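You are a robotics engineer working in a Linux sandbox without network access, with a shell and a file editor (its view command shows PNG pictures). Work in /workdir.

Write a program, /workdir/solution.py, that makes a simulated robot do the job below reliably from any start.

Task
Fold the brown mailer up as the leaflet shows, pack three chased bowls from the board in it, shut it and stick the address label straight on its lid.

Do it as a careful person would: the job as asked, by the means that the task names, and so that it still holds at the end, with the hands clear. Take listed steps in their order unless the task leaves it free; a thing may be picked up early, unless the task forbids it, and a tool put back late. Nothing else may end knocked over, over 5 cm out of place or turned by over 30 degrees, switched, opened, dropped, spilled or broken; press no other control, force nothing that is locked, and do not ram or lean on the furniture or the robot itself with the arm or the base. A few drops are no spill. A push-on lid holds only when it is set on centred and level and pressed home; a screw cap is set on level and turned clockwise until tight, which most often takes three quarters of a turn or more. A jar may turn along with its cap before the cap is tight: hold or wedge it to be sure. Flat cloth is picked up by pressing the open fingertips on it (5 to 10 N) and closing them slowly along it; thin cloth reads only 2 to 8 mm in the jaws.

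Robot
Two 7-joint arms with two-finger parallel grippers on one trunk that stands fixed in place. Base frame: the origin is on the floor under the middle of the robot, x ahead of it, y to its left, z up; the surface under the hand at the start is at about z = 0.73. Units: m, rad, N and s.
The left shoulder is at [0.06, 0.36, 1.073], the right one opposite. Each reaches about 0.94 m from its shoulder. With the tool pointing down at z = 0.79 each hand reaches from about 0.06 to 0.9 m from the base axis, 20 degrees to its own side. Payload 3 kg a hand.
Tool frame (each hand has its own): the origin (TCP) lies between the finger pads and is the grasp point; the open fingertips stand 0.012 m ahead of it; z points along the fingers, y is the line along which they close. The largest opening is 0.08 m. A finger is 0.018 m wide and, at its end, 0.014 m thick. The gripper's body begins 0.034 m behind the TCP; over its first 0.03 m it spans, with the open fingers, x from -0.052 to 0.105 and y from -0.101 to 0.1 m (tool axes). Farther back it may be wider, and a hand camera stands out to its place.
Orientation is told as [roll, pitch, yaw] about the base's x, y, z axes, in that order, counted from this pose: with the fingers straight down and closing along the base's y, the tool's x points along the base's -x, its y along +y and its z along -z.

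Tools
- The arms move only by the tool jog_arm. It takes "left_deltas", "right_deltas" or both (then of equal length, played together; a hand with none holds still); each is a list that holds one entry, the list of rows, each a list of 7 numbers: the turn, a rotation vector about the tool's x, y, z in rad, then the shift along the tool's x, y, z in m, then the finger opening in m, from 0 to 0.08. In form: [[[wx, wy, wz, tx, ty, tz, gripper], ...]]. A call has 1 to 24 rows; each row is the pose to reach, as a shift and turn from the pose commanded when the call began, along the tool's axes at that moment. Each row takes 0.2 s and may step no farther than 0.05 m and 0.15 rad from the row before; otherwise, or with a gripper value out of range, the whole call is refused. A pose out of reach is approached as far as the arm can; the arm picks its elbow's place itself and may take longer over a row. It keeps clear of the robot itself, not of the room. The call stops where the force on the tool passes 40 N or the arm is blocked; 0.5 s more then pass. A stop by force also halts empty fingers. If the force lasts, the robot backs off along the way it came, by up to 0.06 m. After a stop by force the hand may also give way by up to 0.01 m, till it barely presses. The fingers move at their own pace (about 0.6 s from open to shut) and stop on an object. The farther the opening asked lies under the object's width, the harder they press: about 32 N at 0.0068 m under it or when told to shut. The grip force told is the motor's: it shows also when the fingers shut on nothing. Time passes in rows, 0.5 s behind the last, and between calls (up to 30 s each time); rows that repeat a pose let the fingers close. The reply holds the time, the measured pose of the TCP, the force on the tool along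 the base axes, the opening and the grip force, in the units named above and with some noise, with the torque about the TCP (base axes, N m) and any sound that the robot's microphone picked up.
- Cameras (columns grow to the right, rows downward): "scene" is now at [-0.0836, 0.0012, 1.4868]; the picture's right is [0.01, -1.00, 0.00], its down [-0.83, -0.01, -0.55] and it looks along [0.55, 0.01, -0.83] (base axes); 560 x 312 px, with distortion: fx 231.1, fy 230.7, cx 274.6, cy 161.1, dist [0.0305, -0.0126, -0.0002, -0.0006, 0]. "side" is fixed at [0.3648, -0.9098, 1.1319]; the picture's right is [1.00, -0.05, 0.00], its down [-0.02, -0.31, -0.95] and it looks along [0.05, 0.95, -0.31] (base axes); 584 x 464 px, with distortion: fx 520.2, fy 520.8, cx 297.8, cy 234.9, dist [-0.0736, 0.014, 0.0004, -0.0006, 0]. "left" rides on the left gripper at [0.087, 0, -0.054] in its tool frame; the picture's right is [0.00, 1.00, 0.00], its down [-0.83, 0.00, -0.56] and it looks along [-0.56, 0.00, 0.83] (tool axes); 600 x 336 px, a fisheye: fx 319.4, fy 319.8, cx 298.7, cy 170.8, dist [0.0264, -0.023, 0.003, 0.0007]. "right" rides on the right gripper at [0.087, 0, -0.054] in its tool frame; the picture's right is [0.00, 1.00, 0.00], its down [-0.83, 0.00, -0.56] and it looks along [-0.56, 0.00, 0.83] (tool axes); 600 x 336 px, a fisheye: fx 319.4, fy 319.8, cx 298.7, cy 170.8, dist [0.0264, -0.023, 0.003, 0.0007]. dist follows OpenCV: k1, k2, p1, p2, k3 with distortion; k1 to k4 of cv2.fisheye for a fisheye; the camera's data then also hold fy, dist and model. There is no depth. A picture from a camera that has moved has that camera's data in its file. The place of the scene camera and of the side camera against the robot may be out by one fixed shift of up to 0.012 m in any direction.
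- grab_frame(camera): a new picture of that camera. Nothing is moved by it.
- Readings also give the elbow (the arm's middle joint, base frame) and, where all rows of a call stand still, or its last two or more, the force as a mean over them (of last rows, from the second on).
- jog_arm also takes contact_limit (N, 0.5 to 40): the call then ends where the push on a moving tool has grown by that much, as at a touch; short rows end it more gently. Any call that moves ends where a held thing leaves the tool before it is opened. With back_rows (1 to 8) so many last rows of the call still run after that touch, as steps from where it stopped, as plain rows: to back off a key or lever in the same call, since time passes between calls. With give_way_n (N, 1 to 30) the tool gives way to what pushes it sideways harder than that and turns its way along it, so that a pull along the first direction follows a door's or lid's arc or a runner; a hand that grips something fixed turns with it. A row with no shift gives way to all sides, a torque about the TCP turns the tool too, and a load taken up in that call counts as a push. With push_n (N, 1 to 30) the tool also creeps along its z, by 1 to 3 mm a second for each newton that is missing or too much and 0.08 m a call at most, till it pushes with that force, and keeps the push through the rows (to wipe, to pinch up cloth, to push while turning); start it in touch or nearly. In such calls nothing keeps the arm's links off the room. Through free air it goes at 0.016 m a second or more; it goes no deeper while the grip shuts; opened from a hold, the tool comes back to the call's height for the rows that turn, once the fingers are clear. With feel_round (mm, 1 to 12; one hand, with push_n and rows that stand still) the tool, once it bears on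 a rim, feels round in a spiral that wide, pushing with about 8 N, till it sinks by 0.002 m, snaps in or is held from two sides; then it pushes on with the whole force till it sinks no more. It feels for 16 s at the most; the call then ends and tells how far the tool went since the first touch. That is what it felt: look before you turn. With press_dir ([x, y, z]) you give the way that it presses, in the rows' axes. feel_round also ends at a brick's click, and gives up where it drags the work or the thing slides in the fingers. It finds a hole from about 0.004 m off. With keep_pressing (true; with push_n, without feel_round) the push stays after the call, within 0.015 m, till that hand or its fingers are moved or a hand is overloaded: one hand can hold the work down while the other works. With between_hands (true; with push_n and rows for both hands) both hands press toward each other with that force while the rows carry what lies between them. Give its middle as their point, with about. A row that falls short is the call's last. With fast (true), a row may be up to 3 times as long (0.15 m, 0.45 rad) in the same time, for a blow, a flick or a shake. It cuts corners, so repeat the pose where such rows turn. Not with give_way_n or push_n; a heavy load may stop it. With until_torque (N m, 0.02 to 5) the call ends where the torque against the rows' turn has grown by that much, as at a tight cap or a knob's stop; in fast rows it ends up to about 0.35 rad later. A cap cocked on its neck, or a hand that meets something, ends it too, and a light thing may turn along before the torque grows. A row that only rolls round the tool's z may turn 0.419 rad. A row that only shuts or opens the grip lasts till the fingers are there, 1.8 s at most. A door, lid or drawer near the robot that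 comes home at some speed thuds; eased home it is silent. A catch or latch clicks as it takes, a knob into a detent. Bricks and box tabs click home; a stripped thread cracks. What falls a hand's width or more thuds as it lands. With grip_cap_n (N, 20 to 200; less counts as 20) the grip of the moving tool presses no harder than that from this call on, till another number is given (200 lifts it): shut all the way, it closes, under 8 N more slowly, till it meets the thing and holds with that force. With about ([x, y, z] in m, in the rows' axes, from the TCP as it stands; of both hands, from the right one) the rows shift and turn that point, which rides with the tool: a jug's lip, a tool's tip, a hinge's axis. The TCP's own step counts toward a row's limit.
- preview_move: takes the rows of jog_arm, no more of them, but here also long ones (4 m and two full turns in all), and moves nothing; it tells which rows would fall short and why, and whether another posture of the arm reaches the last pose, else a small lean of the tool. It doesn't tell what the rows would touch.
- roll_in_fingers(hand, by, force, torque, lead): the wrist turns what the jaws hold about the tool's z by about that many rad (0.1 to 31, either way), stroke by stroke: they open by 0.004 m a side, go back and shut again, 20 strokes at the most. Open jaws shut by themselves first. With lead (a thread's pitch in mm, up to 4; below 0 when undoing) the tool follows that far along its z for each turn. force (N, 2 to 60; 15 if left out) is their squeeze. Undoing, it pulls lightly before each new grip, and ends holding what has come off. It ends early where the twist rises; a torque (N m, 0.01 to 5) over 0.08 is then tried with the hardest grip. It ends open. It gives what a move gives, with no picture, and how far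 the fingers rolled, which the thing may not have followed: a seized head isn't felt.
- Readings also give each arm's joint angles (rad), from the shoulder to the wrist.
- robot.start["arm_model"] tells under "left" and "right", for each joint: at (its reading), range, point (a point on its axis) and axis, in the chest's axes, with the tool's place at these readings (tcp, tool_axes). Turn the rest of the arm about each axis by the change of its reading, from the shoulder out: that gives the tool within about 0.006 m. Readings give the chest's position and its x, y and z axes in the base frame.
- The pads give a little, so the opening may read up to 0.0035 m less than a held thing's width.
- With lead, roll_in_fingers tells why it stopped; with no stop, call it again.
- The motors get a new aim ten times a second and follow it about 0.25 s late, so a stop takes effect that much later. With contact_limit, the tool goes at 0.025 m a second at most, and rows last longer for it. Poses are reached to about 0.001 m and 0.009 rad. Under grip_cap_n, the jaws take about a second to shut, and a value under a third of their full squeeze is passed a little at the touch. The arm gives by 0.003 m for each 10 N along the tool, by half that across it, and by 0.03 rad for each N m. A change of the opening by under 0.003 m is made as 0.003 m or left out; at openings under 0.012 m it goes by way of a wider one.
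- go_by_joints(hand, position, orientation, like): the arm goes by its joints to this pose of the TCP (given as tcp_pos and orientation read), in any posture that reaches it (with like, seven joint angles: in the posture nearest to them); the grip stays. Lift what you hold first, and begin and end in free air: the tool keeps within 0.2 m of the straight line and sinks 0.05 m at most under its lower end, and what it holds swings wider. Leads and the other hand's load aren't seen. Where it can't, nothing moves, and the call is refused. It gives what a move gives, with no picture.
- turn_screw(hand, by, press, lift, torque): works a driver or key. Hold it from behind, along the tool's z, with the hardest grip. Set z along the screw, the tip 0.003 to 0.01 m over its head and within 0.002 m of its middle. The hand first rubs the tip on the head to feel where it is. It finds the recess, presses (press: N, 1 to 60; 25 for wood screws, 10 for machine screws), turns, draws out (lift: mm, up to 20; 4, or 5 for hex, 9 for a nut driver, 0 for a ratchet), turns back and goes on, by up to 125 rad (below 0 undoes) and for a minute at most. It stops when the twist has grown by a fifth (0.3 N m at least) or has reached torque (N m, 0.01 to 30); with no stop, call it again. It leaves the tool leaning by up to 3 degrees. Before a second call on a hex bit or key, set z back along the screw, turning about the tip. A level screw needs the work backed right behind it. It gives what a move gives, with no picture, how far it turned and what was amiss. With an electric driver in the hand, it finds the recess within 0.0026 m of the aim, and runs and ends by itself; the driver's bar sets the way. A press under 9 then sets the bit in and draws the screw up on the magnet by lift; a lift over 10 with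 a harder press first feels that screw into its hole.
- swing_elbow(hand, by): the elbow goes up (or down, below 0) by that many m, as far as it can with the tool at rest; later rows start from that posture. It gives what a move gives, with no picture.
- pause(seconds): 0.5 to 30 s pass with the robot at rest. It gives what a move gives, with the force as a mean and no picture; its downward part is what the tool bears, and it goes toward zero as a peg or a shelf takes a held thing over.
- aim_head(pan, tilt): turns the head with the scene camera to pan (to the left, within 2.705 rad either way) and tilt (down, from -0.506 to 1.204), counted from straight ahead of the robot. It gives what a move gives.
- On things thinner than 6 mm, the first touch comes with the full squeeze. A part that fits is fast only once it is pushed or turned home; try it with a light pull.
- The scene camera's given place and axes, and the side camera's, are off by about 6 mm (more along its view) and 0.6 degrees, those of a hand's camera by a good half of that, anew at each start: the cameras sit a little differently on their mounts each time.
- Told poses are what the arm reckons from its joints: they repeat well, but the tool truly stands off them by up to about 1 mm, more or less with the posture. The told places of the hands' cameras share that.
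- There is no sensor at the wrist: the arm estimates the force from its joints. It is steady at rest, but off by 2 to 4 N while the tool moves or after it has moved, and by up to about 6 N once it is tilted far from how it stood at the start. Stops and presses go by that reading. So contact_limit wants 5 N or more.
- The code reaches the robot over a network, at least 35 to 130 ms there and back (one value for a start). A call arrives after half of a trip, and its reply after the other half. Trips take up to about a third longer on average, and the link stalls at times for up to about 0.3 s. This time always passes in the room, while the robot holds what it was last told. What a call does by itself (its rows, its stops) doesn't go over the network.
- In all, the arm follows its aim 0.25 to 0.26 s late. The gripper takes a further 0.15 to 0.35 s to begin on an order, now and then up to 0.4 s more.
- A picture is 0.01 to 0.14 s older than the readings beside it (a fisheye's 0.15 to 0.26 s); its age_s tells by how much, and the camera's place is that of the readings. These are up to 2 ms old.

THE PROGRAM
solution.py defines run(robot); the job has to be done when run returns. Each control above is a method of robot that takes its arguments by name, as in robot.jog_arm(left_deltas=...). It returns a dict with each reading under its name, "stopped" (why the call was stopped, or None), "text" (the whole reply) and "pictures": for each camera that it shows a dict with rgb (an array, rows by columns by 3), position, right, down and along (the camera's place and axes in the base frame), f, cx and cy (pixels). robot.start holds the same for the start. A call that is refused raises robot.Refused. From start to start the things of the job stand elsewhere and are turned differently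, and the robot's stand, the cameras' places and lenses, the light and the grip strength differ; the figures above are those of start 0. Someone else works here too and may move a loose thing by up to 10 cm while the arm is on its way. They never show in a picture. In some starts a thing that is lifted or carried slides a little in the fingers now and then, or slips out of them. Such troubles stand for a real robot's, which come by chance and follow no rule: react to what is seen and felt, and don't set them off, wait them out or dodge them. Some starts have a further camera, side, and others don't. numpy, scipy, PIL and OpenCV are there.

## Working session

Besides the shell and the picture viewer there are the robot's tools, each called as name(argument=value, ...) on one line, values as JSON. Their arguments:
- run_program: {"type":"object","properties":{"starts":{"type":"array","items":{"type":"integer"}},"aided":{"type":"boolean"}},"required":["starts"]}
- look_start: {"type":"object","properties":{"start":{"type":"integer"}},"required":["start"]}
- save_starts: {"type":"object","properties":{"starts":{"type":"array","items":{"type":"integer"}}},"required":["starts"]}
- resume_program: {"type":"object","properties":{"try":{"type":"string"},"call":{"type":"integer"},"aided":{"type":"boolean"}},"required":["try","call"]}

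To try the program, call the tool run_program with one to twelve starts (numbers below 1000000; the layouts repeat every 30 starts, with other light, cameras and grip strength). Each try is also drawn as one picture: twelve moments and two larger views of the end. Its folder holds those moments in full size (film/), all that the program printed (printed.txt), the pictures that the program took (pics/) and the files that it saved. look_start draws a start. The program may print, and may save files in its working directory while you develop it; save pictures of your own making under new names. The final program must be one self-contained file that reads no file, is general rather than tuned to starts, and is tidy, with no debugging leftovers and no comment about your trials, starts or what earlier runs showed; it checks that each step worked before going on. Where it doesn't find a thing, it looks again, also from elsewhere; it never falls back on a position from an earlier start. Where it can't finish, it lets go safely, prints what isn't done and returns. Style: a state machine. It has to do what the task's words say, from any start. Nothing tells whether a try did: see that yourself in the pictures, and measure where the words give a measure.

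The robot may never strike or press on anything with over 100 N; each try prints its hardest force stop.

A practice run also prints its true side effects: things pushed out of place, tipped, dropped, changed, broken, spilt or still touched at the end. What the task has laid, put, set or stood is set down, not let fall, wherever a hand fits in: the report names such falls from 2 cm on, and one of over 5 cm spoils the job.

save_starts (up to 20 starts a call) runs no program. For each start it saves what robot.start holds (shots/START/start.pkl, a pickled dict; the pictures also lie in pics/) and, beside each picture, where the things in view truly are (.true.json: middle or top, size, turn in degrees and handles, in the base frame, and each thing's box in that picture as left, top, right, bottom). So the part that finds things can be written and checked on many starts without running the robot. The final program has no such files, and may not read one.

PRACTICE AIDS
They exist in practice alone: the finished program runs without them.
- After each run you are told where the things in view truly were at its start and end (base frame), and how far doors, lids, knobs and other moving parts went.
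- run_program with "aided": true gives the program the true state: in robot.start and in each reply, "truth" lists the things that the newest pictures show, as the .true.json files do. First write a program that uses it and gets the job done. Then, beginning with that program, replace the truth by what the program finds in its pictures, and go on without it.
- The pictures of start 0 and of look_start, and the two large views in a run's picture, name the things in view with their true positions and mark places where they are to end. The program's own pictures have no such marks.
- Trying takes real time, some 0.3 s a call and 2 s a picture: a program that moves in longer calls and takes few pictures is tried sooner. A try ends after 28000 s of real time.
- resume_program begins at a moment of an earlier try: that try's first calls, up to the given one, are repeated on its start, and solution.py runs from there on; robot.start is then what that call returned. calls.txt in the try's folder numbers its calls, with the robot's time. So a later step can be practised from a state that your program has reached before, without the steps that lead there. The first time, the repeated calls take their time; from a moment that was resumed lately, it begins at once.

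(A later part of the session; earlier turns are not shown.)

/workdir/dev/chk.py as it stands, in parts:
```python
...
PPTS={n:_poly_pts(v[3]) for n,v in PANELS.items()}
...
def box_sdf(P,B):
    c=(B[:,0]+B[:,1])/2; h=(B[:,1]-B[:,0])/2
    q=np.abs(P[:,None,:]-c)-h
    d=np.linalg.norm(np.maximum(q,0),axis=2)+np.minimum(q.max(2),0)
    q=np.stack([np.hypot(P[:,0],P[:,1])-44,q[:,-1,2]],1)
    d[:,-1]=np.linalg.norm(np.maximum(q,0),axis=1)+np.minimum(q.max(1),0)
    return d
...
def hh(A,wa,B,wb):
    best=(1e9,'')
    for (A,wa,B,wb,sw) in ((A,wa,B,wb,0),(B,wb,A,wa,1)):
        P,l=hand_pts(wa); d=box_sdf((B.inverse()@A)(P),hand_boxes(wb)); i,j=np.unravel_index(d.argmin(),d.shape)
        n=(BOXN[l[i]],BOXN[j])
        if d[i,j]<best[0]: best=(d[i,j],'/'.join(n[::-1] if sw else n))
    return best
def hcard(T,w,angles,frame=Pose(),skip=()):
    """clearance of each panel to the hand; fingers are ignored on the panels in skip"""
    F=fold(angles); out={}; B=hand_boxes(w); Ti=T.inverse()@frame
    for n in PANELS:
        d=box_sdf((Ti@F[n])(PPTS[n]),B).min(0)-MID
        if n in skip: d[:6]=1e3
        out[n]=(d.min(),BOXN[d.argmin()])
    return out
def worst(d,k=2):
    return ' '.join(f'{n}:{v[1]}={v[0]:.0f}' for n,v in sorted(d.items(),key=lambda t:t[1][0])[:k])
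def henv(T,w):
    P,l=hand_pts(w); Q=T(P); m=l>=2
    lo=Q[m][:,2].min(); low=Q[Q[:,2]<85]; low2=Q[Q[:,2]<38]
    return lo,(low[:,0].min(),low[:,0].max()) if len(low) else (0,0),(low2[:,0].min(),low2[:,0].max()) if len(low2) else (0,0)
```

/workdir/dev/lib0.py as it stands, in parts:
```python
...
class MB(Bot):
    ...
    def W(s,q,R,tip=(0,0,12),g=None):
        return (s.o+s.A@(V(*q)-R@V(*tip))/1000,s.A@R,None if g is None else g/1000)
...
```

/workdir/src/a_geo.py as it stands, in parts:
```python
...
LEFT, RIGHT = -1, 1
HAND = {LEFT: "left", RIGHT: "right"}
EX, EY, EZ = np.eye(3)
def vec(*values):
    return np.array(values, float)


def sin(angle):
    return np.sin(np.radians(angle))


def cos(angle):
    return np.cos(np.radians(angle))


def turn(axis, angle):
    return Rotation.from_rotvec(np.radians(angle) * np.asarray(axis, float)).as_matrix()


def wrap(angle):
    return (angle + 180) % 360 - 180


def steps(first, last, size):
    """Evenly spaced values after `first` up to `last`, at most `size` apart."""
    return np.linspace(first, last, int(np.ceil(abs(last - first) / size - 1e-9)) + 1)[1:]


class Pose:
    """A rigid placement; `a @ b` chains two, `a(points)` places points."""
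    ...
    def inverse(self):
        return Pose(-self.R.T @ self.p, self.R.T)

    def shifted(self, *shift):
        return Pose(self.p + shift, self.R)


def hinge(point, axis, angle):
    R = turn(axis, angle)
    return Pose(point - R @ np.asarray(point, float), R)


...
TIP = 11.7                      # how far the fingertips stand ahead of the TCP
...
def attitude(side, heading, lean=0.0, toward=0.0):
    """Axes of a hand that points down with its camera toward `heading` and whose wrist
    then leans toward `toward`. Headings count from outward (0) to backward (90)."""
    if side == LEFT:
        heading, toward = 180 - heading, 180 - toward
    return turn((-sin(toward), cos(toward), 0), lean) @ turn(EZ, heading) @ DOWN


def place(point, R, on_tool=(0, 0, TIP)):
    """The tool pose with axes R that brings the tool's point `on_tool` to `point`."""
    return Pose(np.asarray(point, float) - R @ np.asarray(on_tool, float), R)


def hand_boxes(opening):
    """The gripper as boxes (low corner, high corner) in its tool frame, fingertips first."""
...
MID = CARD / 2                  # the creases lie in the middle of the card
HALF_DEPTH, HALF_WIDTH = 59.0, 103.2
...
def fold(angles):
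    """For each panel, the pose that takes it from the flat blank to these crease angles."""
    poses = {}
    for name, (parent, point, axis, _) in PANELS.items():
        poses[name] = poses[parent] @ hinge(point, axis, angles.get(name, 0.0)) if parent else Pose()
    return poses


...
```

```bash
cd /workdir; cat > src/b_arms.py <<'E'


# ---------------------------------------------------------------- the arms

TABLE = Pose((0, 0, 730), turn(EZ, -90))    # the working frame, as the robot's base sees it
TO_TABLE = TABLE.inverse()
ROW_SHIFT, ROW_TURN, ROWS = 48.0, 8.4, 24
MID_HEADING = -52.0             # the middle of the wrist's range


class Failed(Exception):
    """A step did not work out."""


def lean_and_heading(side, R):
    """Splits a hand's axes into a lean (rotation vector) and a heading within the wrist's range."""
    axis = np.cross(EZ, -R[:, 2])
    size = np.linalg.norm(axis)
    lean = axis * np.arctan2(size, -R[2, 2]) / max(size, 1e-9)
    camera = Rotation.from_rotvec(-lean).apply(R[:, 0])
    heading = np.degrees(np.arctan2(camera[1], side * camera[0]))
    return lean, MID_HEADING + wrap(heading - MID_HEADING)


def between(side, a, b, shares):
    """Poses on the way from a to b that keep the wrist within its range."""
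    (lean_a, heading_a), (lean_b, heading_b) = lean_and_heading(side, a.R), lean_and_heading(side, b.R)
    return [Pose(a.p + s * (b.p - a.p),
                 Rotation.from_rotvec(lean_a + s * (lean_b - lean_a)).as_matrix()
                 @ attitude(side, heading_a + s * (heading_b - heading_a))) for s in shares]


def turn_size(a, b):
    return np.degrees(Rotation.from_matrix(a.R.T @ b.R).magnitude())


class Hand:
    """What one hand was last told (aim, opening) and what it last reported."""

    def __init__(self, side, reply):
        self.side, self.name = side, HAND[side]
        self.read(reply)
        self.aim, self.opening = self.pose, min(self.width, 80.0)

    def read(self, reply):
        R = Rotation.from_euler("xyz", reply[f"{self.name}_orientation"]).as_matrix() @ np.diag([-1.0, 1, -1])
        self.pose = TO_TABLE @ Pose(1000 * np.array(reply[f"{self.name}_tcp_pos"]), R)
        self.force = TO_TABLE.R @ reply[f"{self.name}_contact_force"]
        self.width = 1000 * reply[f"{self.name}_gripper_width"]

    def row(self, pose, opening):
        step = self.aim.inverse() @ pose
        return [*map(float, Rotation.from_matrix(step.R).as_rotvec()), *map(float, step.p / 1000), opening / 1000]


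class Arms:
    """Moves the hands along lists of poses; a number in such a list sets the finger opening."""

    def __init__(self, robot):
        self.robot = robot
        self.hands = {side: Hand(side, robot.start) for side in HAND}
        self.reply = robot.start

    def __getitem__(self, side):
        return self.hands[side]

    def read(self, reply):
        self.reply = reply
        for hand in self.hands.values():
            hand.read(reply)
        return reply

    def rows(self, paths, pace):
        """Cuts the paths into rows; the hands pass their n-th poses together."""
        legs = {}
        for side, path in paths.items():
            pose, opening, legs[side] = self[side].aim, self[side].opening, []
            for item in path:
                if isinstance(item, Pose):
                    legs[side].append((pose, item, opening))
                    pose = item
                else:
                    opening = float(item)
            if not path or not isinstance(path[-1], Pose):
                legs[side].append((pose, pose, opening))
        rows = {side: [] for side in paths}
        for n in range(max(map(len, legs.values()))):
            now = {side: leg[n] if n < len(leg) else (leg[-1][1], *leg[-1][1:]) for side, leg in legs.items()}
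            count = 1
            for side, (a, b, _) in now.items():
                way = between(side, a, b, np.linspace(0, 1, 9))
                turned = 8 * max(map(turn_size, way, way[1:]))
                count = max(count, np.linalg.norm(b.p - a.p) / pace, turned / ROW_TURN)
            for side, (a, b, opening) in now.items():
                rows[side] += [(pose, opening) for pose in between(side, a, b, steps(0, 1, 1 / count))]
        return rows

    def play(self, paths, pace, **options):
        """Plays the paths, `pace` mm a row at most; tells why it stopped early, if it did."""
        rows = self.rows(paths, pace)
        for first in range(0, len(rows[next(iter(rows))]), ROWS):
            batch = {side: rows[side][first:first + ROWS] for side in rows}
            deltas = {f"{HAND[side]}_deltas": [[self[side].row(*row) for row in batch[side]]] for side in rows}
            reply = self.read(self.robot.jog_arm(**deltas, **options))
            trouble = reply["stopped"] or ("out of reach" if "out of reach" in reply["text"] else None)
            for side in rows:
                self[side].aim, self[side].opening = batch[side][-1]
                if trouble:
                    self[side].aim = self[side].pose
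            if trouble:
                return trouble
        return None

    def work(self, paths, pace=10.0, **options):
        """A move in touch with something: the hands may end short of their aims."""
        trouble = self.play(paths, pace, **options)
        if trouble:
            raise Failed(f"a move was stopped: {trouble}")

    def go(self, paths, pace=ROW_SHIFT):
        """A move that ends in free air, where the readings tell what the aims truly are."""
        self.work(paths, pace)
        for side in paths:
            self[side].aim = self[side].pose

    def grip(self, side, opening, **options):
        self.work({side: [opening]}, **options)

    def wait(self, seconds):
        self.read(self.robot.pause(seconds=seconds))
E
cat > dev/dev.py <<'E'

# ---- dev helpers
import pickle
np.set_printoptions(precision=1,suppress=True,linewidth=200)
def short(n): return ''.join(w[0] for w in n[13:].split()).upper() if 'lid'!=n[13:] else 'LID'
TN={'front wall':'front','back wall':'back','lid':'lid','tuck flap':'tuck'}
for _s in HAND.values():
    TN.update({f'{_s} front ear':f'{_s} front ear',f'{_s} back ear':f'{_s} back ear',f'{_s} outer wall':f'{_s} outer',f'{_s} wall top':f'{_s} top',f'{_s} inner wall':f'{_s} inner',f'{_s} lid wing':f'{_s} wing'})
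class DArms(Arms):
    def __init__(s,robot):
        super().__init__(robot); s.ang={}; s.box=Pose(); s.truth={}; s.note(robot.start); s.quiet=False
    def note(s,r):
        o=[]
        for t in r.get('truth') or []:
            s.truth[t['name']]=t
            if 'now' in t and t['name'].startswith('brown'):
                s.ang[TN[t['name'][13:]]]=t['now']
                if abs(t['now'])>0.4: o.append(short(t['name'])+'=%.0f'%t['now'])
            if t['name']=='brown mailer':
                p=TO_TABLE(1000*np.array(t['centre'])); s.box=Pose((p[0],p[1],0),turn(EZ,t['yaw']+90)); o.append(f"M={p[0]:.0f},{p[1]:.0f},{p[2]:.0f},y{t['yaw']+90:.0f},t{t['tilt']}")
        return o
    def see(s,tag='',cams=('scene',),save=True):
        o=[]
        for c in cams:
            g=s.robot.grab_frame(camera=c); o+=[x for x in s.note(g) if x not in o]
            if save and tag:
                cv2.imwrite(f'{tag}_{c}.png',g['pictures'][c]['rgb'][...,::-1]); pickle.dump(g,open(f'{tag}_{c}.pkl','wb'))
        print('   <%s>'%tag,' '.join(o))
    def play(s,paths,pace,**kw):
        rows=s.rows(paths,pace); n=len(next(iter(rows.values()))); w=(1e9,'',0); lo=(1e9,0,0)
        for i in range(n):
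            q={k:(rows[k][i] if k in rows else (s[k].aim,s[k].opening)) for k in HAND}
            if np.linalg.norm(q[LEFT][0].p-q[RIGHT][0].p)<330:
                d=hh(*q[LEFT],*q[RIGHT])
                if d[0]<w[0]: w=(d[0],d[1],i)
        if w[0]<6: print(f'   ?? hand-hand {w[0]:.0f} {w[1]} row {w[2]}/{n}')
        if w[0]<-3: raise Failed('hand-hand')
        t=super().play(paths,pace,**kw)
        for l in s.reply['text'].split('\n'):
            if not l.startswith(('time','left_','right_','chest','head','left joints allow','right joints allow','stops so far','stopped in row')): print('   !!',l[:160])
        return t
    def sh(s,tag,*sides):
        o=f'[{tag}] t={s.reply["time"]:.0f}'
        for k in sides:
            h=s[k]; o+=f' {h.name[0]} tip={s.box.inverse()(h.pose((0,0,TIP)))} e={h.pose.p-h.aim.p} F={h.force} w={h.width:.1f}'
        print(o)
E
cat > dev/mk <<'E'
#!/bin/bash
cd /workdir; cat src/a_geo.py src/b_arms.py dev/chk.py dev/dev.py $(for f in "$@"; do echo dev/$f; done) > solution.py; python3 -c "import ast;ast.parse(open('solution.py').read())"
E
cat > dev/steps.py <<'E'

def home(side,z=230): return place((side*300,430,z),attitude(side,-90))
def wall_point(name,x,r,angle,out=MID):
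    """point on the outer face of the front/back wall, r from its crease"""
    s=-1 if name=='front' else 1
    return vec(x,s*(HALF_DEPTH+r*cos(angle)+out*sin(angle)),MID+r*sin(angle)-out*cos(angle))
def drag(a,dy):
    B=a.box; R=attitude(RIGHT,0)
    a.go({LEFT:[0,home(LEFT)],RIGHT:[0,B@place((0,40,150),R),B@place((0,40,12),R)]})
    a.work({RIGHT:[B@place((0,40,-2),R)]},3); a.work({RIGHT:[B@place((0,40+dy,-2),R)]},8); a.go({RIGHT:[B@place((0,40+dy,30),R)]})
    a.see('',('right',))
def front(a,top=150):
    B=a.box
    Rr=attitude(RIGHT,65,30,65)
    a.go({RIGHT:[B@place((5,15,15),Rr)]}); a.work({RIGHT:[B@place((5,15,0),Rr)]},3); a.sh('hold',RIGHT)
    tip=(-9,0,TIP); X=-28
    def at(t,r=44):
        R=attitude(LEFT,-90,np.interp(t,(0,30,100,150),(20,30,30,15)),-80)
        return B@place(wall_point('front',X,r,t),R,tip)
    s=at(-12); o=Pose(B((X,-125,0))-s((tip))*vec(1,1,0)+s.p,s.R)
    a.go({LEFT:[o.shifted(0,0,110),o,s]},30)
    a.work({LEFT:[at(t) for t in steps(-12,140,8)]})
    for t in (140,150,156,160):
        if t>top: break
        a.work({LEFT:[at(t)]},3); a.wait(1); a.sh(f'f{t}',LEFT); a.see('',('left',))
    a.wait(5)
    a.work({LEFT:[at(t) for t in steps(top,70,12)]}); a.go({LEFT:[at(70).shifted(0,-15,70)],RIGHT:[B@place((5,15,100),Rr)]}); a.see('front',('left',))
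def pinch_pose(side,x,angle,lean,r=38):
    """tool pose (mailer frame) that holds the front wall at this crease angle"""
    R=attitude(side,0,lean,0)
    return hinge(vec(0,-HALF_DEPTH,MID),-EX,angle-90)@Pose((x,-HALF_DEPTH,MID+r),R)
def pinch(a,side,x,lean,w=30):
    B=a.box; f=a.ang['front']; P=B@pinch_pose(side,x,f,lean)
    a.go({side:[w,P@Pose((0,0,-60)),P]},25); a.grip(side,0); a.sh('pinch',side)
def planw(a,top=60):
    B=a.box; f=a.ang['front']
    Rr=attitude(RIGHT,90,15,45)
    a.go({RIGHT:[B@place((70,100,100),Rr)]})
    pinch(a,LEFT,-70,15)
    a.go({RIGHT:[B@place((70,100,14),Rr)]}); a.work({RIGHT:[B@place((70,100,-2),Rr)]},3); a.sh('press',RIGHT)
    def at(t): return B@hinge(vec(0,HALF_DEPTH,MID),-EX,t)@pinch_pose(LEFT,-70,f-min(t,10),15)
    a.work({LEFT:[at(t) for t in steps(0,top,4)]}); a.wait(3); a.sh('up',LEFT,RIGHT); a.see('w')
    a.work({LEFT:[at(t) for t in steps(top,top/2,5)]}); a.go({RIGHT:[B@place((80,110,40),Rr),B@place((200,110,200),attitude(RIGHT,0))]},25)
    a.work({LEFT:[at(t) for t in steps(top/2,0,5)]})
    a.work({LEFT:[30]}); a.go({LEFT:[at(0)@Pose((0,0,-70))]}); a.see('w2')
def back(a,top=140):
    B=a.box
    H=attitude(LEFT,0)
    a.go({LEFT:[B@place((-198,0,110),H),70,B@place((-198,0,14),H)]}); a.work({LEFT:[B@place((-198,0,-4),H)]},3); a.sh('hold',LEFT)
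    R=attitude(RIGHT,-90); tip=(9,0,TIP); b=a.ang['back']
    def at(t):
        if t<90: return B@place(wall_point('back',-20,215,t)+vec(0,0,-15),R,tip)
        return B@place(wall_point('back',-20,200,t),R,tip)
    s=at(b).shifted(0,12,0)
    a.go({RIGHT:[0,s.shifted(60,0,100),s.shifted(0,0,60),s]})
    for lo,hi in ((b,70),(70,120),(120,top),(top,top+8)):
        a.work({RIGHT:[at(t) for t in steps(lo,hi,4)]},20); a.sh(f'b{hi}',LEFT,RIGHT); a.see(f'b{hi}')
    a.wait(5)
    a.work({RIGHT:[at(t) for t in steps(top+8,72,6)]},25); a.go({RIGHT:[at(72).shifted(0,10,50)]}); a.see('b')
E
cat > dev/e15.py <<'E'
def run(robot):
    a=DArms(robot)
    drag(a,-48); front(a,160); planw(a); back(a)
E
dev/mk steps.py e15.py
```

```text
(no output)
```

run_program(starts=[19], aided=true)

```text
start 19: the program crashed; ended at 77 s after 42 calls; force stops 0; side effects: parcel left inner is still touched; picture: runs/022_start19/film.png
truly, at the start (base frame, m): brown mailer middle [0.546, 0.001, 0.731], turned -90.0 degrees; chased bowl middle [0.619, 0.35, 0.751], turned -71.0 degrees; brown mailer inside top [0.55, 0.001, 0.733], turned -90.0 degrees; chased bowl middle [0.529, 0.318, 0.751], turned -71.0 degrees; chased bowl middle [0.709, 0.381, 0.751], turned -71.0 degrees; address label middle [0.528, -0.323, 0.805], turned -92.0 degrees; brown mailer right front ear middle [0.462, -0.125, 0.731], turned to -0.0 degrees (shut 90.0, open 0.0); brown mailer front wall middle [0.461, 0.001, 0.731], turned to 0.0 degrees (shut 90.0, open 0.0); brown mailer right outer wall middle [0.546, -0.129, 0.731], turned to -0.0 degrees (shut 90.0, open 0.0); brown mailer right wall top middle [0.546, -0.159, 0.731], turned to 0.0 degrees (shut 90.0, open 0.0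); brown mailer right inner wall middle [0.546, -0.188, 0.731], turned to 0.0 degrees (shut 90.0, open 0.0); brown mailer right back ear middle [0.631, -0.125, 0.731], turned to 0.0 degrees (shut 90.0, open 0.0); brown mailer back wall middle [0.632, 0.001, 0.731], turned to -0.0 degrees (shut 90.0, open 0.0); brown mailer left front ear middle [0.462, 0.127, 0.731], turned to -0.0 degrees (shut 90.0, open 0.0); brown mailer left outer wall middle [0.546, 0.131, 0.731], turned to -0.0 degrees (shut 90.0, open 0.0); board middle [0.619, 0.35, 0.735], turned -71.0 degrees
truly, at the end (base frame, m): brown mailer middle [0.509, 0.002, 0.732], turned -91.0 degrees; chased bowl middle [0.619, 0.35, 0.751], turned -71.0 degrees; brown mailer inside top [0.513, 0.002, 0.733], turned -91.0 degrees; chased bowl middle [0.529, 0.318, 0.751], turned -71.0 degrees; chased bowl middle [0.709, 0.381, 0.751], turned -71.0 degrees; address label middle [0.528, -0.323, 0.805], turned -92.0 degrees; brown mailer left inner wall middle [0.512, 0.191, 0.731], turned to 0.0 degrees (shut 90.0, open 0.0); brown mailer left wall top middle [0.512, 0.161, 0.731], turned to -0.0 degrees (shut 90.0, open 0.0); brown mailer left outer wall middle [0.511, 0.132, 0.731], turned to -0.0 degrees (shut 90.0, open 0.0); brown mailer tuck flap middle [0.744, -0.003, 0.804], turned to -0.0 degrees (shut 90.0, open 0.0); brown mailer left front ear middle [0.441, 0.126, 0.757], turned to -26.9 degrees (shut 90.0, open 0.0); brown mailer left back ear middle [0.593, 0.126, 0.741], turned to 0.0 degrees (shut 90.0, open 0.0); brown mailer lid middle [0.67, -0.001, 0.773], turned to 0.4 degrees (shut 90.0, open 0.0); board middle [0.619, 0.35, 0.735], turned -71.0 degrees; brown mailer left lid wing middle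 [0.674, 0.11, 0.774], turned to 0.0 degrees (shut 90.0, open 0.0); brown mailer right lid wing middle [0.669, -0.113, 0.774], turned to 0.6 degrees (shut 90.0, open 0.0)
truly, parts that move: brown mailer right front ear turns from 90 (shut) to 0 (open) degrees: -0 at the start, -52.1 to -0 on the way, -26.9 at the end; brown mailer front wall turns from 90 (shut) to 0 (open) degrees: 0 at the start, 0 to 152.8 on the way, 90.7 at the end; brown mailer right outer wall turns from 90 (shut) to 0 (open) degrees: -0 at the start, -0 to 0.6 on the way, 0.6 at the end; brown mailer right wall top turns from 90 (shut) to 0 (open) degrees: 0 at the start, 0 to 0 on the way, -0 at the end; brown mailer right inner wall turns from 90 (shut) to 0 (open) degrees: 0 at the start, 0 to 0 on the way, -0 at the end; brown mailer right back ear turns from 90 (shut) to 0 (open) degrees: 0 at the start, 0 to 0.6 on the way, 0.6 at the end; brown mailer back wall turns from 90 (shut) to 0 (open) degrees: -0 at the start, -0 to 50.1 on the way, 21.9 at the end; brown mailer left front ear turns from 90 (shut) to 0 (open) degrees: -0 at the start, -52.1 to -0 on the way, -26.9 at the end
   <> M=-2,505,2,y0,t0
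[hold] t=12 r tip=[ 5.2 15.2  7.2] e=[0.1 0.2 7.2] F=[ 5.7 -6.  24. ] w=0.0
[f140] t=24 l tip=[-27.5 -34.2  29.3] e=[0.5 0.6 1.1] F=[ 0.6 -7.2  2.2] w=0.0
   <> M=-3,509,1,y-1,t0 FW=135 LFE=-1 RFE=-1
[f150] t=27 l tip=[-25.3 -34.7  25.7] e=[1.1 0.  3.2] F=[-0.4 -8.   7.6] w=0.0
   <> M=-3,509,1,y-1,t0 FW=142 LFE=-16 RFE=-16
   ?? hand-hand 4 block/block row 1/2
[f156] t=29 l tip=[-25.3 -32.4  22.8] e=[1.1 0.1 4.3] F=[-0.5 -8.4 10.9] w=0.0
   <> M=-3,509,1,y-1,t0 FW=147 LFE=-28 RFE=-28
   ?? hand-hand 2 block/block row 1/2
[f160] t=32 l tip=[-25.  -30.6  19.9] e=[1.5 0.7 4.2] F=[-1.1 -7.3 10. ] w=0.0
   <> M=-3,509,1,y-1,t0 FW=152 LFE=-48 RFE=-48
   <front> M=-2,509,2,y-1,t0 FW=91 LFE=-27 RFE=-27
[pinch] t=48 l tip=[-67.2 -58.4  28.1] e=[-0.4  0.2 -0.2] F=[-1.  -0.5  0.1] w=2.9
[press] t=50 r tip=[ 69.  100.2   4.9] e=[-1.   0.2  6.9] F=[ 2.4 -4.8 16.5] w=0.0
[up] t=58 l tip=[-68.2  19.2 122.7] e=[-1.2 -1.4  2. ] F=[-1.5 -5.2 -1. ] w=2.9 r tip=[ 69.2 102.4   5.2] e=[-0.8  2.3  7.2] F=[ 2.7  0.9 13.9] w=0.0
   <w> M=-2,538,56,y-2,t56 LFE=-27 FW=86 BW=50 RLW=0 LID=6
   <w2> M=-2,509,1,y-1,t0 LFE=-27 FW=91 BW=22 RLW=1 RBE=1
[hold] t=73 l tip=[-197.9    0.2    3.5] e=[0.2 0.2 7.5] F=[-4.3 -6.9 20.3] w=70.0
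   !! right hand out of reach, approached as far as the arm can: row 13 (row 13: the arm is stretched; short by 0.035 m and 0.0 rad)
Traceback (most recent call last):
  File "solution.py", line 451, in run
    drag(a,-48); front(a,160); planw(a); back(a)
                                         ~~~~^^^
  File "solution.py", line 444, in back
    a.go({RIGHT:[0,s.shifted(60,0,100),s.shifted(0,0,60),s]})
    ~~~~^^^^^^^^^^^^^^^^^^^^^^^^^^^^^^^^^^^^^^^^^^^^^^^^^^^^^
  File "solution.py", line 282, in go
    self.work(paths, pace)
    ~~~~~~~~~^^^^^^^^^^^^^
  File "solution.py", line 278, in work
    raise Failed(f"a move was stopped: {trouble}")
<run_path>.Failed: a move was stopped: out of reach
```

```bash
cd /workdir; python3 - <<'E'
s=open('dev/steps.py').read()
i=s.index('def back(a')
s=s[:i]+'''def back1(a,top=100):
    B=a.box; b=a.ang['back']
    H=attitude(LEFT,-90,8,-90)
    R=attitude(RIGHT,-180,45,0)
    def at(t): return B@place(wall_point('back',120,135,t,22),R)
    s=at(b-3)
    a.go({LEFT:[0,B@place((-30,-22,70),H),B@place((-30,-22,14),H)],RIGHT:[0,s.shifted(50,0,120),s.shifted(40,0,40),s]})
    a.work({LEFT:[B@place((-30,-22,-3),H)]},3); a.sh('hold',LEFT)
    a.work({RIGHT:[at(t) for t in steps(b,top,6)]},20); a.wait(3); a.sh('b1',LEFT,RIGHT); a.see('b1')
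    a.work({RIGHT:[at(t) for t in steps(top,40,8)]},25)
    a.go({LEFT:[B@place((-30,-22,80),H)],RIGHT:[at(40).shifted(50,0,50)]}); a.see('b1r')
def back2(a,top=158):
    B=a.box; b=a.ang['back']
    H=attitude(LEFT,0)
    tip=(9,0,TIP)
    def at(t,r=198): return B@place(wall_point('back',-10,r,t),attitude(RIGHT,-90,np.interp(t,(90,130,150),(0,25,18)),90),tip)
    s=B@place(wall_point('back',-10,215,b)+vec(0,10,-22),attitude(RIGHT,-90),tip)
    a.go({LEFT:[B@place((-198,0,110),H),70,B@place((-198,0,14),H)],RIGHT:[s.shifted(150,0,50),s.shifted(120,0,0),s]})
    a.work({LEFT:[B@place((-198,0,-4),H)]},3); a.sh('hold',LEFT)
    a.work({RIGHT:[at(t) for t in steps(b,132,5)]},20); a.sh('b132',LEFT,RIGHT); a.see('b132')
    a.work({RIGHT:[at(132,60),at(134,46)]},12); a.sh('slid',LEFT,RIGHT); a.see('slid')
    a.work({RIGHT:[at(t,46) for t in steps(134,top,5)]},4); a.wait(6); a.sh('top',LEFT,RIGHT); a.see('top')
    a.work({RIGHT:[at(132,46),at(130,198)]+[at(t) for t in steps(130,78,8)]},20); a.go({RIGHT:[at(78).shifted(0,10,60)],LEFT:[B@place((-198,0,110),H)]}); a.see('b')
'''
open('dev/steps.py','w').write(s)
E
cat > dev/e15.py <<'E'
def run(robot):
    a=DArms(robot); a.see()
    back1(a); back2(a)
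E
dev/mk steps.py e15.py; tail -12 runs/022_start19/calls.txt | cut -c1-120
```

```text
31 54.0 s jog_arm
32 57.6 s pause
33 57.8 s grab_frame
34 60.8 s jog_arm
35 64.0 s jog_arm
36 67.0 s jog_arm
37 68.2 s jog_arm
38 69.2 s jog_arm
39 69.3 s grab_frame
40 71.4 s jog_arm
41 73.4 s jog_arm
42 76.8 s jog_arm
```

resume_program(try="022_start19", call=39, aided=true)

```text
start 19: the program crashed; ended at 93 s after 11 calls; force stops 0; side effects: none; picture: runs/023_start19/film.png
truly, at the start (base frame, m): brown mailer middle [0.546, 0.001, 0.731], turned -90.0 degrees; chased bowl middle [0.619, 0.35, 0.751], turned -71.0 degrees; brown mailer inside top [0.55, 0.001, 0.733], turned -90.0 degrees; chased bowl middle [0.529, 0.318, 0.751], turned -71.0 degrees; chased bowl middle [0.709, 0.381, 0.751], turned -71.0 degrees; address label middle [0.528, -0.323, 0.805], turned -92.0 degrees; brown mailer right front ear middle [0.462, -0.125, 0.731], turned to -0.0 degrees (shut 90.0, open 0.0); brown mailer front wall middle [0.461, 0.001, 0.731], turned to 0.0 degrees (shut 90.0, open 0.0); brown mailer right outer wall middle [0.546, -0.129, 0.731], turned to -0.0 degrees (shut 90.0, open 0.0); brown mailer right wall top middle [0.546, -0.159, 0.731], turned to 0.0 degrees (shut 90.0, open 0.0); brown mailer right inner wall middle [0.546, -0.188, 0.731], turned to 0.0 degrees (shut 90.0, open 0.0); brown mailer right back ear middle [0.631, -0.125, 0.731], turned to 0.0 degrees (shut 90.0, open 0.0); brown mailer back wall middle [0.632, 0.001, 0.731], turned to -0.0 degrees (shut 90.0, open 0.0); brown mailer left front ear middle [0.462, 0.127, 0.731], turned to -0.0 degrees (shut 90.0, open 0.0); brown mailer left outer wall middle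 [0.546, 0.131, 0.731], turned to -0.0 degrees (shut 90.0, open 0.0); board middle [0.619, 0.35, 0.735], turned -71.0 degrees
truly, at the end (base frame, m): brown mailer middle [0.498, 0.011, 0.732], turned -86.0 degrees; chased bowl middle [0.619, 0.35, 0.751], turned -71.0 degrees; brown mailer inside top [0.502, 0.011, 0.733], turned -86.0 degrees; chased bowl middle [0.529, 0.318, 0.751], turned -71.0 degrees; chased bowl middle [0.709, 0.381, 0.751], turned -71.0 degrees; address label middle [0.528, -0.323, 0.805], turned -92.0 degrees; brown mailer left inner wall middle [0.485, 0.2, 0.732], turned to -0.4 degrees (shut 90.0, open 0.0); brown mailer left wall top middle [0.487, 0.171, 0.732], turned to -0.3 degrees (shut 90.0, open 0.0); brown mailer tuck flap middle [0.734, 0.028, 0.802], turned to 0.0 degrees (shut 90.0, open 0.0); brown mailer left outer wall middle [0.489, 0.141, 0.732], turned to 0.4 degrees (shut 90.0, open 0.0); brown mailer left front ear middle [0.419, 0.129, 0.757], turned to -26.9 degrees (shut 90.0, open 0.0); brown mailer left back ear middle [0.572, 0.143, 0.741], turned to 0.0 degrees (shut 90.0, open 0.0); brown mailer lid middle [0.66, 0.023, 0.772], turned to -0.5 degrees (shut 90.0, open 0.0); brown mailer right lid wing middle [0.668, -0.088, 0.776], turned to 10.3 degrees (shut 90.0, open 0.0); brown mailer left lid wing middle [0.653, 0.134, 0.773], turned to 0.0 degrees (shut 90.0, open 0.0); board middle [0.619, 0.35, 0.735], turned -71.0 degrees
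truly, parts that move: brown mailer right front ear turns from 90 (shut) to 0 (open) degrees: -0 at the start, -52.1 to -0 on the way, -26.9 at the end; brown mailer front wall turns from 90 (shut) to 0 (open) degrees: 0 at the start, 0 to 152.8 on the way, 90.7 at the end; brown mailer right outer wall turns from 90 (shut) to 0 (open) degrees: -0 at the start, -0 to 0.6 on the way, 0.5 at the end; brown mailer right wall top turns from 90 (shut) to 0 (open) degrees: 0 at the start, 0 to 0 on the way, -0 at the end; brown mailer right inner wall turns from 90 (shut) to 0 (open) degrees: 0 at the start, 0 to 0 on the way, -0 at the end; brown mailer right back ear turns from 90 (shut) to 0 (open) degrees: 0 at the start, 0 to 0.6 on the way, 0.6 at the end; brown mailer back wall turns from 90 (shut) to 0 (open) degrees: -0 at the start, -0 to 50.1 on the way, 20.6 at the end; brown mailer left front ear turns from 90 (shut) to 0 (open) degrees: -0 at the start, -52.1 to -0 on the way, -26.9 at the end
   <> M=-2,509,1,y-1,t0 LFE=-27 FW=91 BW=22 RLW=1 RBE=1
[hold] t=78 l tip=[-30.  -21.4   3.9] e=[0.  0.6 6.9] F=[-5.9 -6.  17.3] w=0.0
[b1] t=85 l tip=[-29.8 -20.4   4. ] e=[0.2 1.6 7. ] F=[-6.2 -3.1 16.4] w=0.0 r tip=[120.   56.6 138.4] e=[-0.1 -0.6  0.2] F=[ 0.1  2.4 -1.2] w=0.0
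   <b1> M=-11,498,1,y4,t0 FW=91 BW=20 LFE=-27 RBE=1 RLW=10 ROW=0
   <b1r> M=-12,502,22,y4,t20 FW=91 LFE=-27 BW=21 RFE=-27 RLW=10 ROW=0 RBE=1
   !! right hand out of reach, approached as far as the arm can: row 18 (row 18: the arm is stretched; short by 0.041 m and 0.0 rad)
Traceback (most recent call last):
  File "solution.py", line 460, in run
    back1(a); back2(a)
              ~~~~~^^^
  File "solution.py", line 452, in back2
    a.go({LEFT:[B@place((-198,0,110),H),70,B@place((-198,0,14),H)],RIGHT:[s.shifted(150,0,50),s.shifted(120,0,0),s]})
    ~~~~^^^^^^^^^^^^^^^^^^^^^^^^^^^^^^^^^^^^^^^^^^^^^^^^^^^^^^^^^^^^^^^^^^^^^^^^^^^^^^^^^^^^^^^^^^^^^^^^^^^^^^^^^^^^^
  File "solution.py", line 282, in go
    self.work(paths, pace)
    ~~~~~~~~~^^^^^^^^^^^^^
  File "solution.py", line 278, in work
    raise Failed(f"a move was stopped: {trouble}")
<run_path>.Failed: a move was stopped: out of reach
```

```bash
cd /workdir; ls runs/023_start19 runs/023_start19/film | head -40
```

```text
runs/023_start19:
b1_scene.pkl
b1_scene.png
b1r_scene.pkl
b1r_scene.png
calls.txt
film
film.png
pics
printed.txt
solution.py

runs/023_start19/film:
00_0s.png
01_10s.png
02_17s.png
03_28s.png
04_38s.png
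05_54s.png
06_61s.png
07_69s.png
08_69s.png
09_81s.png
10_85s.png
11_93s.png
```

View /workdir/runs/023_start19/film.png

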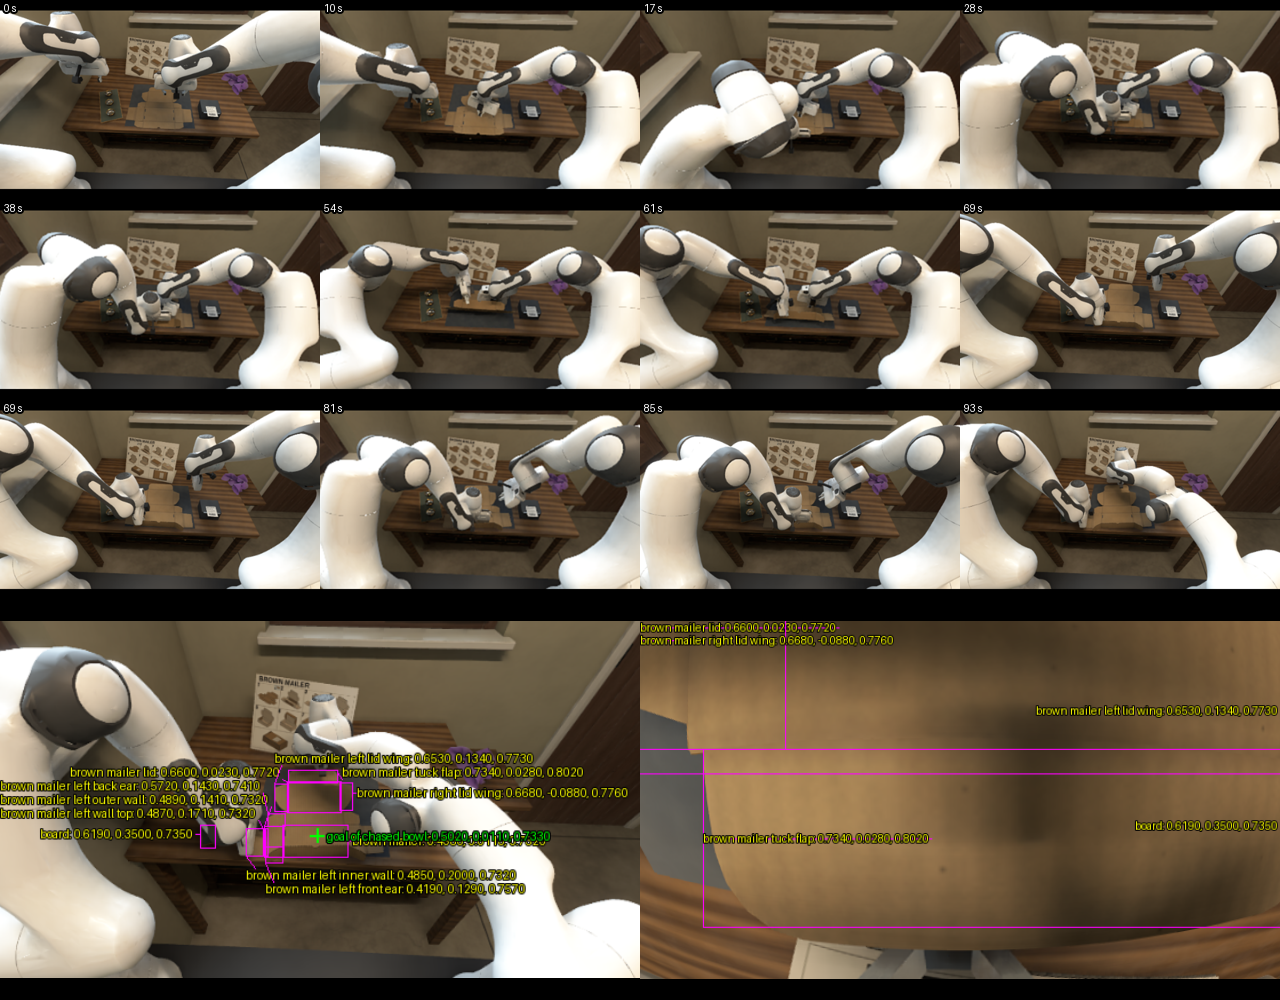

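```bash
cd /workdir; python3 - <<'E'
s=open('dev/steps.py').read()
s=s.replace("""    def at(t): return B@place(wall_point('back',120,135,t,22),R)
    s=at(b-3)
    a.go({LEFT:[0,B@place((-30,-22,70),H),B@place((-30,-22,14),H)],RIGHT:[0,s.shifted(50,0,120),s.shifted(40,0,40),s]})
    a.work({LEFT:[B@place((-30,-22,-3),H)]},3); a.sh('hold',LEFT)
""","""    def at(t): return B@place(wall_point('back',68,186,t,np.interp(t,(20,90),(38,16))),R)
    s=at(b-3)
    a.go({LEFT:[0,B@place((-30,-22,70),H),B@place((-30,-22,14),H)],RIGHT:[0,s.shifted(90,0,120)]})
    a.work({LEFT:[B@place((-30,-22,-3),H)]},3); a.sh('hold',LEFT)
    a.go({RIGHT:[s.shifted(50,0,50),s]},25)
""")
s=s.replace("RIGHT:[at(40).shifted(50,0,50)]}); a.see('b1r')","RIGHT:[at(40).shifted(50,0,50)]},25); a.see('b1r')")
open('dev/steps.py','w').write(s)
E
dev/mk steps.py e15.py
```

```text
(no output)
```

resume_program(try="022_start19", call=39, aided=true)

```text
start 19: the program ran to its end; ended at 124 s after 24 calls; force stops 0; side effects: none; picture: runs/024_start19/film.png
truly, at the start (base frame, m): brown mailer middle [0.546, 0.001, 0.731], turned -90.0 degrees; chased bowl middle [0.619, 0.35, 0.751], turned -71.0 degrees; brown mailer inside top [0.55, 0.001, 0.733], turned -90.0 degrees; chased bowl middle [0.529, 0.318, 0.751], turned -71.0 degrees; chased bowl middle [0.709, 0.381, 0.751], turned -71.0 degrees; address label middle [0.528, -0.323, 0.805], turned -92.0 degrees; brown mailer right front ear middle [0.462, -0.125, 0.731], turned to -0.0 degrees (shut 90.0, open 0.0); brown mailer front wall middle [0.461, 0.001, 0.731], turned to 0.0 degrees (shut 90.0, open 0.0); brown mailer right outer wall middle [0.546, -0.129, 0.731], turned to -0.0 degrees (shut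 90.0, open 0.0); brown mailer right wall top middle [0.546, -0.159, 0.731], turned to 0.0 degrees (shut 90.0, open 0.0); brown mailer right inner wall middle [0.546, -0.188, 0.731], turned to 0.0 degrees (shut 90.0, open 0.0); brown mailer right back ear middle [0.631, -0.125, 0.731], turned to 0.0 degrees (shut 90.0, open 0.0); brown mailer back wall middle [0.632, 0.001, 0.731], turned to -0.0 degrees (shut 90.0, open 0.0); brown mailer left front ear middle [0.462, 0.127, 0.731], turned to -0.0 degrees (shut 90.0, open 0.0); brown mailer left outer wall middle [0.546, 0.131, 0.731], turned to -0.0 degrees (shut 90.0, open 0.0); board middle [0.619, 0.35, 0.735], turned -71.0 degrees
truly, at the end (base frame, m): brown mailer middle [0.511, 0.005, 0.731], turned -86.0 degrees; chased bowl middle [0.619, 0.35, 0.751], turned -71.0 degrees; brown mailer inside top [0.515, 0.005, 0.733], turned -86.0 degrees; chased bowl middle [0.529, 0.318, 0.751], turned -71.0 degrees; chased bowl middle [0.709, 0.381, 0.751], turned -71.0 degrees; address label middle [0.528, -0.323, 0.805], turned -92.0 degrees; brown mailer tuck flap middle [0.576, 0.009, 0.922], turned to 0.4 degrees (shut 90.0, open 0.0); brown mailer left lid wing middle [0.567, 0.12, 0.844], turned to 0.0 degrees (shut 90.0, open 0.0); brown mailer left inner wall middle [0.499, 0.194, 0.732], turned to 0.1 degrees (shut 90.0, open 0.0); brown mailer left wall top middle [0.501, 0.164, 0.732], turned to -0.1 degrees (shut 90.0, open 0.0); brown mailer left back ear middle [0.569, 0.134, 0.756], turned to -12.6 degrees (shut 90.0, open 0.0); brown mailer left outer wall middle [0.503, 0.134, 0.732], turned to 0.0 degrees (shut 90.0, open 0.0); brown mailer left front ear middle [0.433, 0.123, 0.757], turned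 to -26.9 degrees (shut 90.0, open 0.0); brown mailer lid middle [0.574, 0.009, 0.842], turned to 1.5 degrees (shut 90.0, open 0.0); brown mailer right lid wing middle [0.581, -0.102, 0.843], turned to -1.3 degrees (shut 90.0, open 0.0); board middle [0.619, 0.35, 0.735], turned -71.0 degrees
truly, parts that move: brown mailer right front ear turns from 90 (shut) to 0 (open) degrees: -0 at the start, -26.9 to -0 on the way, -26.9 at the end; brown mailer front wall turns from 90 (shut) to 0 (open) degrees: 0 at the start, 0 to 90.7 on the way, 90.3 at the end; brown mailer right outer wall turns from 90 (shut) to 0 (open) degrees: -0 at the start, -0 to 0.6 on the way, 0.6 at the end; brown mailer right wall top turns from 90 (shut) to 0 (open) degrees: 0 at the start, 0 to 0 on the way, 0 at the end; brown mailer right inner wall turns from 90 (shut) to 0 (open) degrees: 0 at the start, 0 to 0 on the way, 0 at the end; brown mailer right back ear turns from 90 (shut) to 0 (open) degrees: 0 at the start, -30.8 to 0.6 on the way, -30.8 at the end; brown mailer back wall turns from 90 (shut) to 0 (open) degrees: -0 at the start, -0 to 149 on the way, 87 at the end; brown mailer left front ear turns from 90 (shut) to 0 (open) degrees: -0 at the start, -26.9 to -0 on the way, -26.9 at the end
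   <> M=-2,509,1,y-1,t0 LFE=-27 FW=91 BW=22 RLW=1 RBE=1
[hold] t=77 l tip=[-29.5 -22.    3.8] e=[0.5 0.  6.8] F=[-4.9 -5.  17.9] w=0.0
[b1] t=89 l tip=[-30.  -19.7   3.9] e=[0.  2.2 6.9] F=[-5.1  0.7 17.2] w=0.0 r tip=[ 66.7  40.8 186.1] e=[-1.3 -1.7 -1.3] F=[-0.4  3.8 -1.5] w=0.0
   <b1> M=-5,514,1,y4,t0 FW=91 BW=98 RLW=-1 LOW=0 LFE=-27 LID=8
   <b1r> M=-5,513,1,y4,t0 FW=90 RLW=-1 LFE=-27 BW=49 LOW=0 LID=1 RFE=-27
[hold] t=101 l tip=[-197.     0.5    3.2] e=[1.  0.6 7.2] F=[-4.3 -6.3 20.4] w=70.2
[b132] t=105 l tip=[-196.9    0.6    3.2] e=[1.1 0.7 7.2] F=[-4.  -6.5 20.8] w=70.2 r tip=[ -9.7 -64.4 145.7] e=[ 0.2 -0.2 -0.2] F=[1.4 2.4 1.7] w=0.0
   <b132> M=-5,512,2,y4,t0 LID=8 LFE=-27 FW=90 RLW=-1
[slid] t=109 l tip=[-196.8    1.6    3.2] e=[1.1 0.7 7.2] F=[-4.2 -6.2 20.1] w=70.2 r tip=[-9.6 38.  32.4] e=[0.2 0.6 0.4] F=[0.8 0.1 5.4] w=0.0
   <slid> M=-5,513,2,y4,t0 BW=133 LID=1 FW=90 LFE=-27
[top] t=117 l tip=[-196.8    0.6    3.2] e=[1.2 0.7 7.2] F=[-4.1 -5.5 19.9] w=70.2 r tip=[-9.3 28.9 23. ] e=[0.4 3.4 5.6] F=[ 3.4  4.7 15.4] w=0.0
   <top> M=-5,512,1,y4,t0 BW=149 LID=1 LBE=-31 FW=90 LFE=-27 RBE=-31
   <b> M=-5,511,1,y4,t0 LBE=-13 LFE=-27 LID=2 RLW=-1
```

```bash
cd /workdir; cat dev/opt_ear.py
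```

```text
exec(open('../src/a_geo.py').read()); exec(open('chk.py').read())
import sys
np.set_printoptions(precision=0,suppress=True,linewidth=200)
def touch(F,point,normal,R,w,name):
    """tool pose: fingertip centre opposite `point` (flat coords) just touching the panel"""
    n=F.R@normal; T=place(F(point)+n*45,R)
    P=F(PPTS[name]+normal*MID); B=hand_boxes(w)[:6]
    for it in range(12):
        d=box_sdf(T.inverse()(P),B).min()
        if d<0.2: break
        T=T.shifted(*(-n*d))
    return T
hold=place((-45,-59,39.5),attitude(LEFT,0,20,0),(0,0,0))
for wall,wa,lid in (('back',67,0),('back',67,8),('front',90,0)):
  print(wall,wa,lid)
  for beta in (0,30,60,90,120,150):
    ang={'front':90,'back':67,'lid':lid,'right front ear':87}; ang[wall]=wa; nm=f'right {wall} ear'; ang[nm]=beta
    F=fold(ang)[nm]; sg=1 if wall=='back' else -1
    res=[]
    for hd in range(-180,111,15):
      for lean,tw in [(0,0)]+[(l,t) for l in (15,30) for t in (-90,-45,0,45,90)]:
        R=attitude(RIGHT,hd,lean,tw)
        T=touch(F,vec(141,sg*(59+26),MID),-EZ,R,0,nm)
        d=hcard(T,0,ang,skip=(nm,)); c=min(v[0] for v in d.values())
        lo,x85,_=henv(T,0)
        sc=min(c,lo-3,250-x85[1],15)
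        if sc>5: sc=min(sc,hh(T,0,hold,3)[0]-8)
        res.append((sc,hd,lean,tw,worst(d,1)))
    res.sort(key=lambda t:-t[0]+t[2]*0.01)
    print(' ',beta,' | '.join(f'{s:.0f}:{h},{l},{t}' for s,h,l,t,_ in res[:12]),res[0][4])
```

```bash
cd /workdir/dev; cat > opt.py <<'E'
exec(open('/workdir/src/a_geo.py').read()); exec(open('/workdir/dev/chk.py').read())
import sys
np.set_printoptions(precision=0,suppress=True,linewidth=200)
def touch(F,point,normal,R,w,name):
    n=F.R@normal; T=place(F(point)+n*45,R)
    P=F(PPTS[name]+normal*MID); B=hand_boxes(w)[:6]
    for it in range(12):
        d=box_sdf(T.inverse()(P),B).min()
        if d<0.2: break
        T=T.shifted(*(-n*d))
    return T
def dp(cands,scores,lam=0.03,cap=14):
    """cands: list of (hd,lean,tw); scores[k][i]; returns best path"""
    C=np.array([[h,l*cos(t),l*sin(t)] for h,l,t in cands],float)
    D=np.linalg.norm((C[:,None]-C[None])*[1,1.5,1.5],axis=2)
    cost=lambda s: np.exp(-np.minimum(s,cap)/4.0)*10+0.004*np.hypot(C[:,1],C[:,2])
    acc=cost(scores[0]); bk=[]
    for s in scores[1:]:
        M=acc[:,None]+lam*D**2/40; bk.append(M.argmin(0)); acc=M.min(0)+cost(s)
    i=acc.argmin(); path=[i]
    for b in bk[::-1]: i=b[i]; path.append(i)
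    return path[::-1]
E
cat > o1.py <<'E'
exec(open('opt.py').read())
hold=place((-60,-59,39.5),attitude(LEFT,0,20,0),(0,0,0))
cands=[(hd,l,t) for hd in range(-210,106,15) for l,t in [(0,0)]+[(l,t) for l in (15,30) for t in (-90,-45,0,45,90)]]
wall=sys.argv[1]
betas=(-30,-10,10,30,50,70,90,110,130,150) if wall=='back' else (-40,-10,20,50,80,110,130,150)
S=[];W=[]
for beta in betas:
    ang={'front':90,'back':87,'lid':2,'right front ear':87 if sys.argv[2]=='1' else -27,'right back ear':87 if sys.argv[2]=='1' else -13}; nm=f'right {wall} ear'; ang[nm]=beta
    F=fold(ang)[nm]; sg=1 if wall=='back' else -1
    s=[];w=[]
    for hd,lean,tw in cands:
        R=attitude(RIGHT,hd,lean,tw)
        T=touch(F,vec(143,sg*(59+20),MID),-EZ,R,0,nm)
        d=hcard(T,0,ang,skip=(nm,)); c=min(v[0] for v in d.values())
        lo,x85,_=henv(T,0)
        sc=min(c,lo-3,245-x85[1]); why=worst(d,1) if sc==c else 'env'
        if sc>0:
            h=hh(T,0,hold,3)[0]-8
            if h<sc: sc=h; why='hh'
        s.append(sc); w.append(why)
    S.append(np.array(s)); W.append(w)
for k,i in enumerate(dp(cands,S)): print(wall,betas[k],cands[i],'%.0f'%S[k][i],W[k][i],'best %.0f'%S[k].max(),cands[S[k].argmax()])
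E
(python3 o1.py back 0 > /tmp/a.txt &  python3 o1.py front 1 > /tmp/b.txt; wait); cat /tmp/a.txt /tmp/b.txt
```

```text
back -30 (-165, 30, 45) 13 right wing:body=13 best 13 (90, 30, 90)
back -10 (-180, 30, 45) 10 right wing:body=10 best 12 (-180, 30, 0)
back 10 (-180, 30, 45) 14 right wing:body2=14 best 14 (-180, 30, 45)
back 30 (-195, 30, 45) 7 right wing:body2=7 best 10 (-180, 30, -45)
back 50 (-180, 30, 0) 11 right wing:cam=11 best 11 (-180, 30, 0)
back 70 (-180, 30, 0) 8 right wing:body2=8 best 8 (-180, 30, 0)
back 90 (-105, 15, -90) 6 right wing:block=6 best 7 (-45, 15, -45)
back 110 (-105, 30, -45) 10 env best 10 (-105, 30, -45)
back 130 (-105, 30, -45) 11 front:cam=11 best 11 (-105, 30, -45)
back 150 (-105, 30, -45) 3 lid:block=3 best 3 (-105, 30, -45)
front -40 (-150, 15, -90) 20 right front ear:body=20 best 24 (-210, 30, -45)
front -10 (-150, 15, -90) 19 front:body=19 best 20 (-195, 30, -45)
front 20 (-150, 15, -90) 16 right front ear:body=16 best 19 (-195, 15, 45)
front 50 (-150, 15, -90) 14 right outer:tip=14 best 19 (-210, 0, 0)
front 80 (-135, 15, -90) 8 env best 14 (-195, 15, -90)
front 110 (-120, 15, -90) 9 right back ear:fin=9 best 10 (-45, 0, 0)
front 130 (-105, 15, 0) 5 right back ear:fin=5 best 6 (-90, 15, 45)
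front 150 (-105, 15, 45) 8 right back ear:block=8 best 8 (-105, 15, 45)
```

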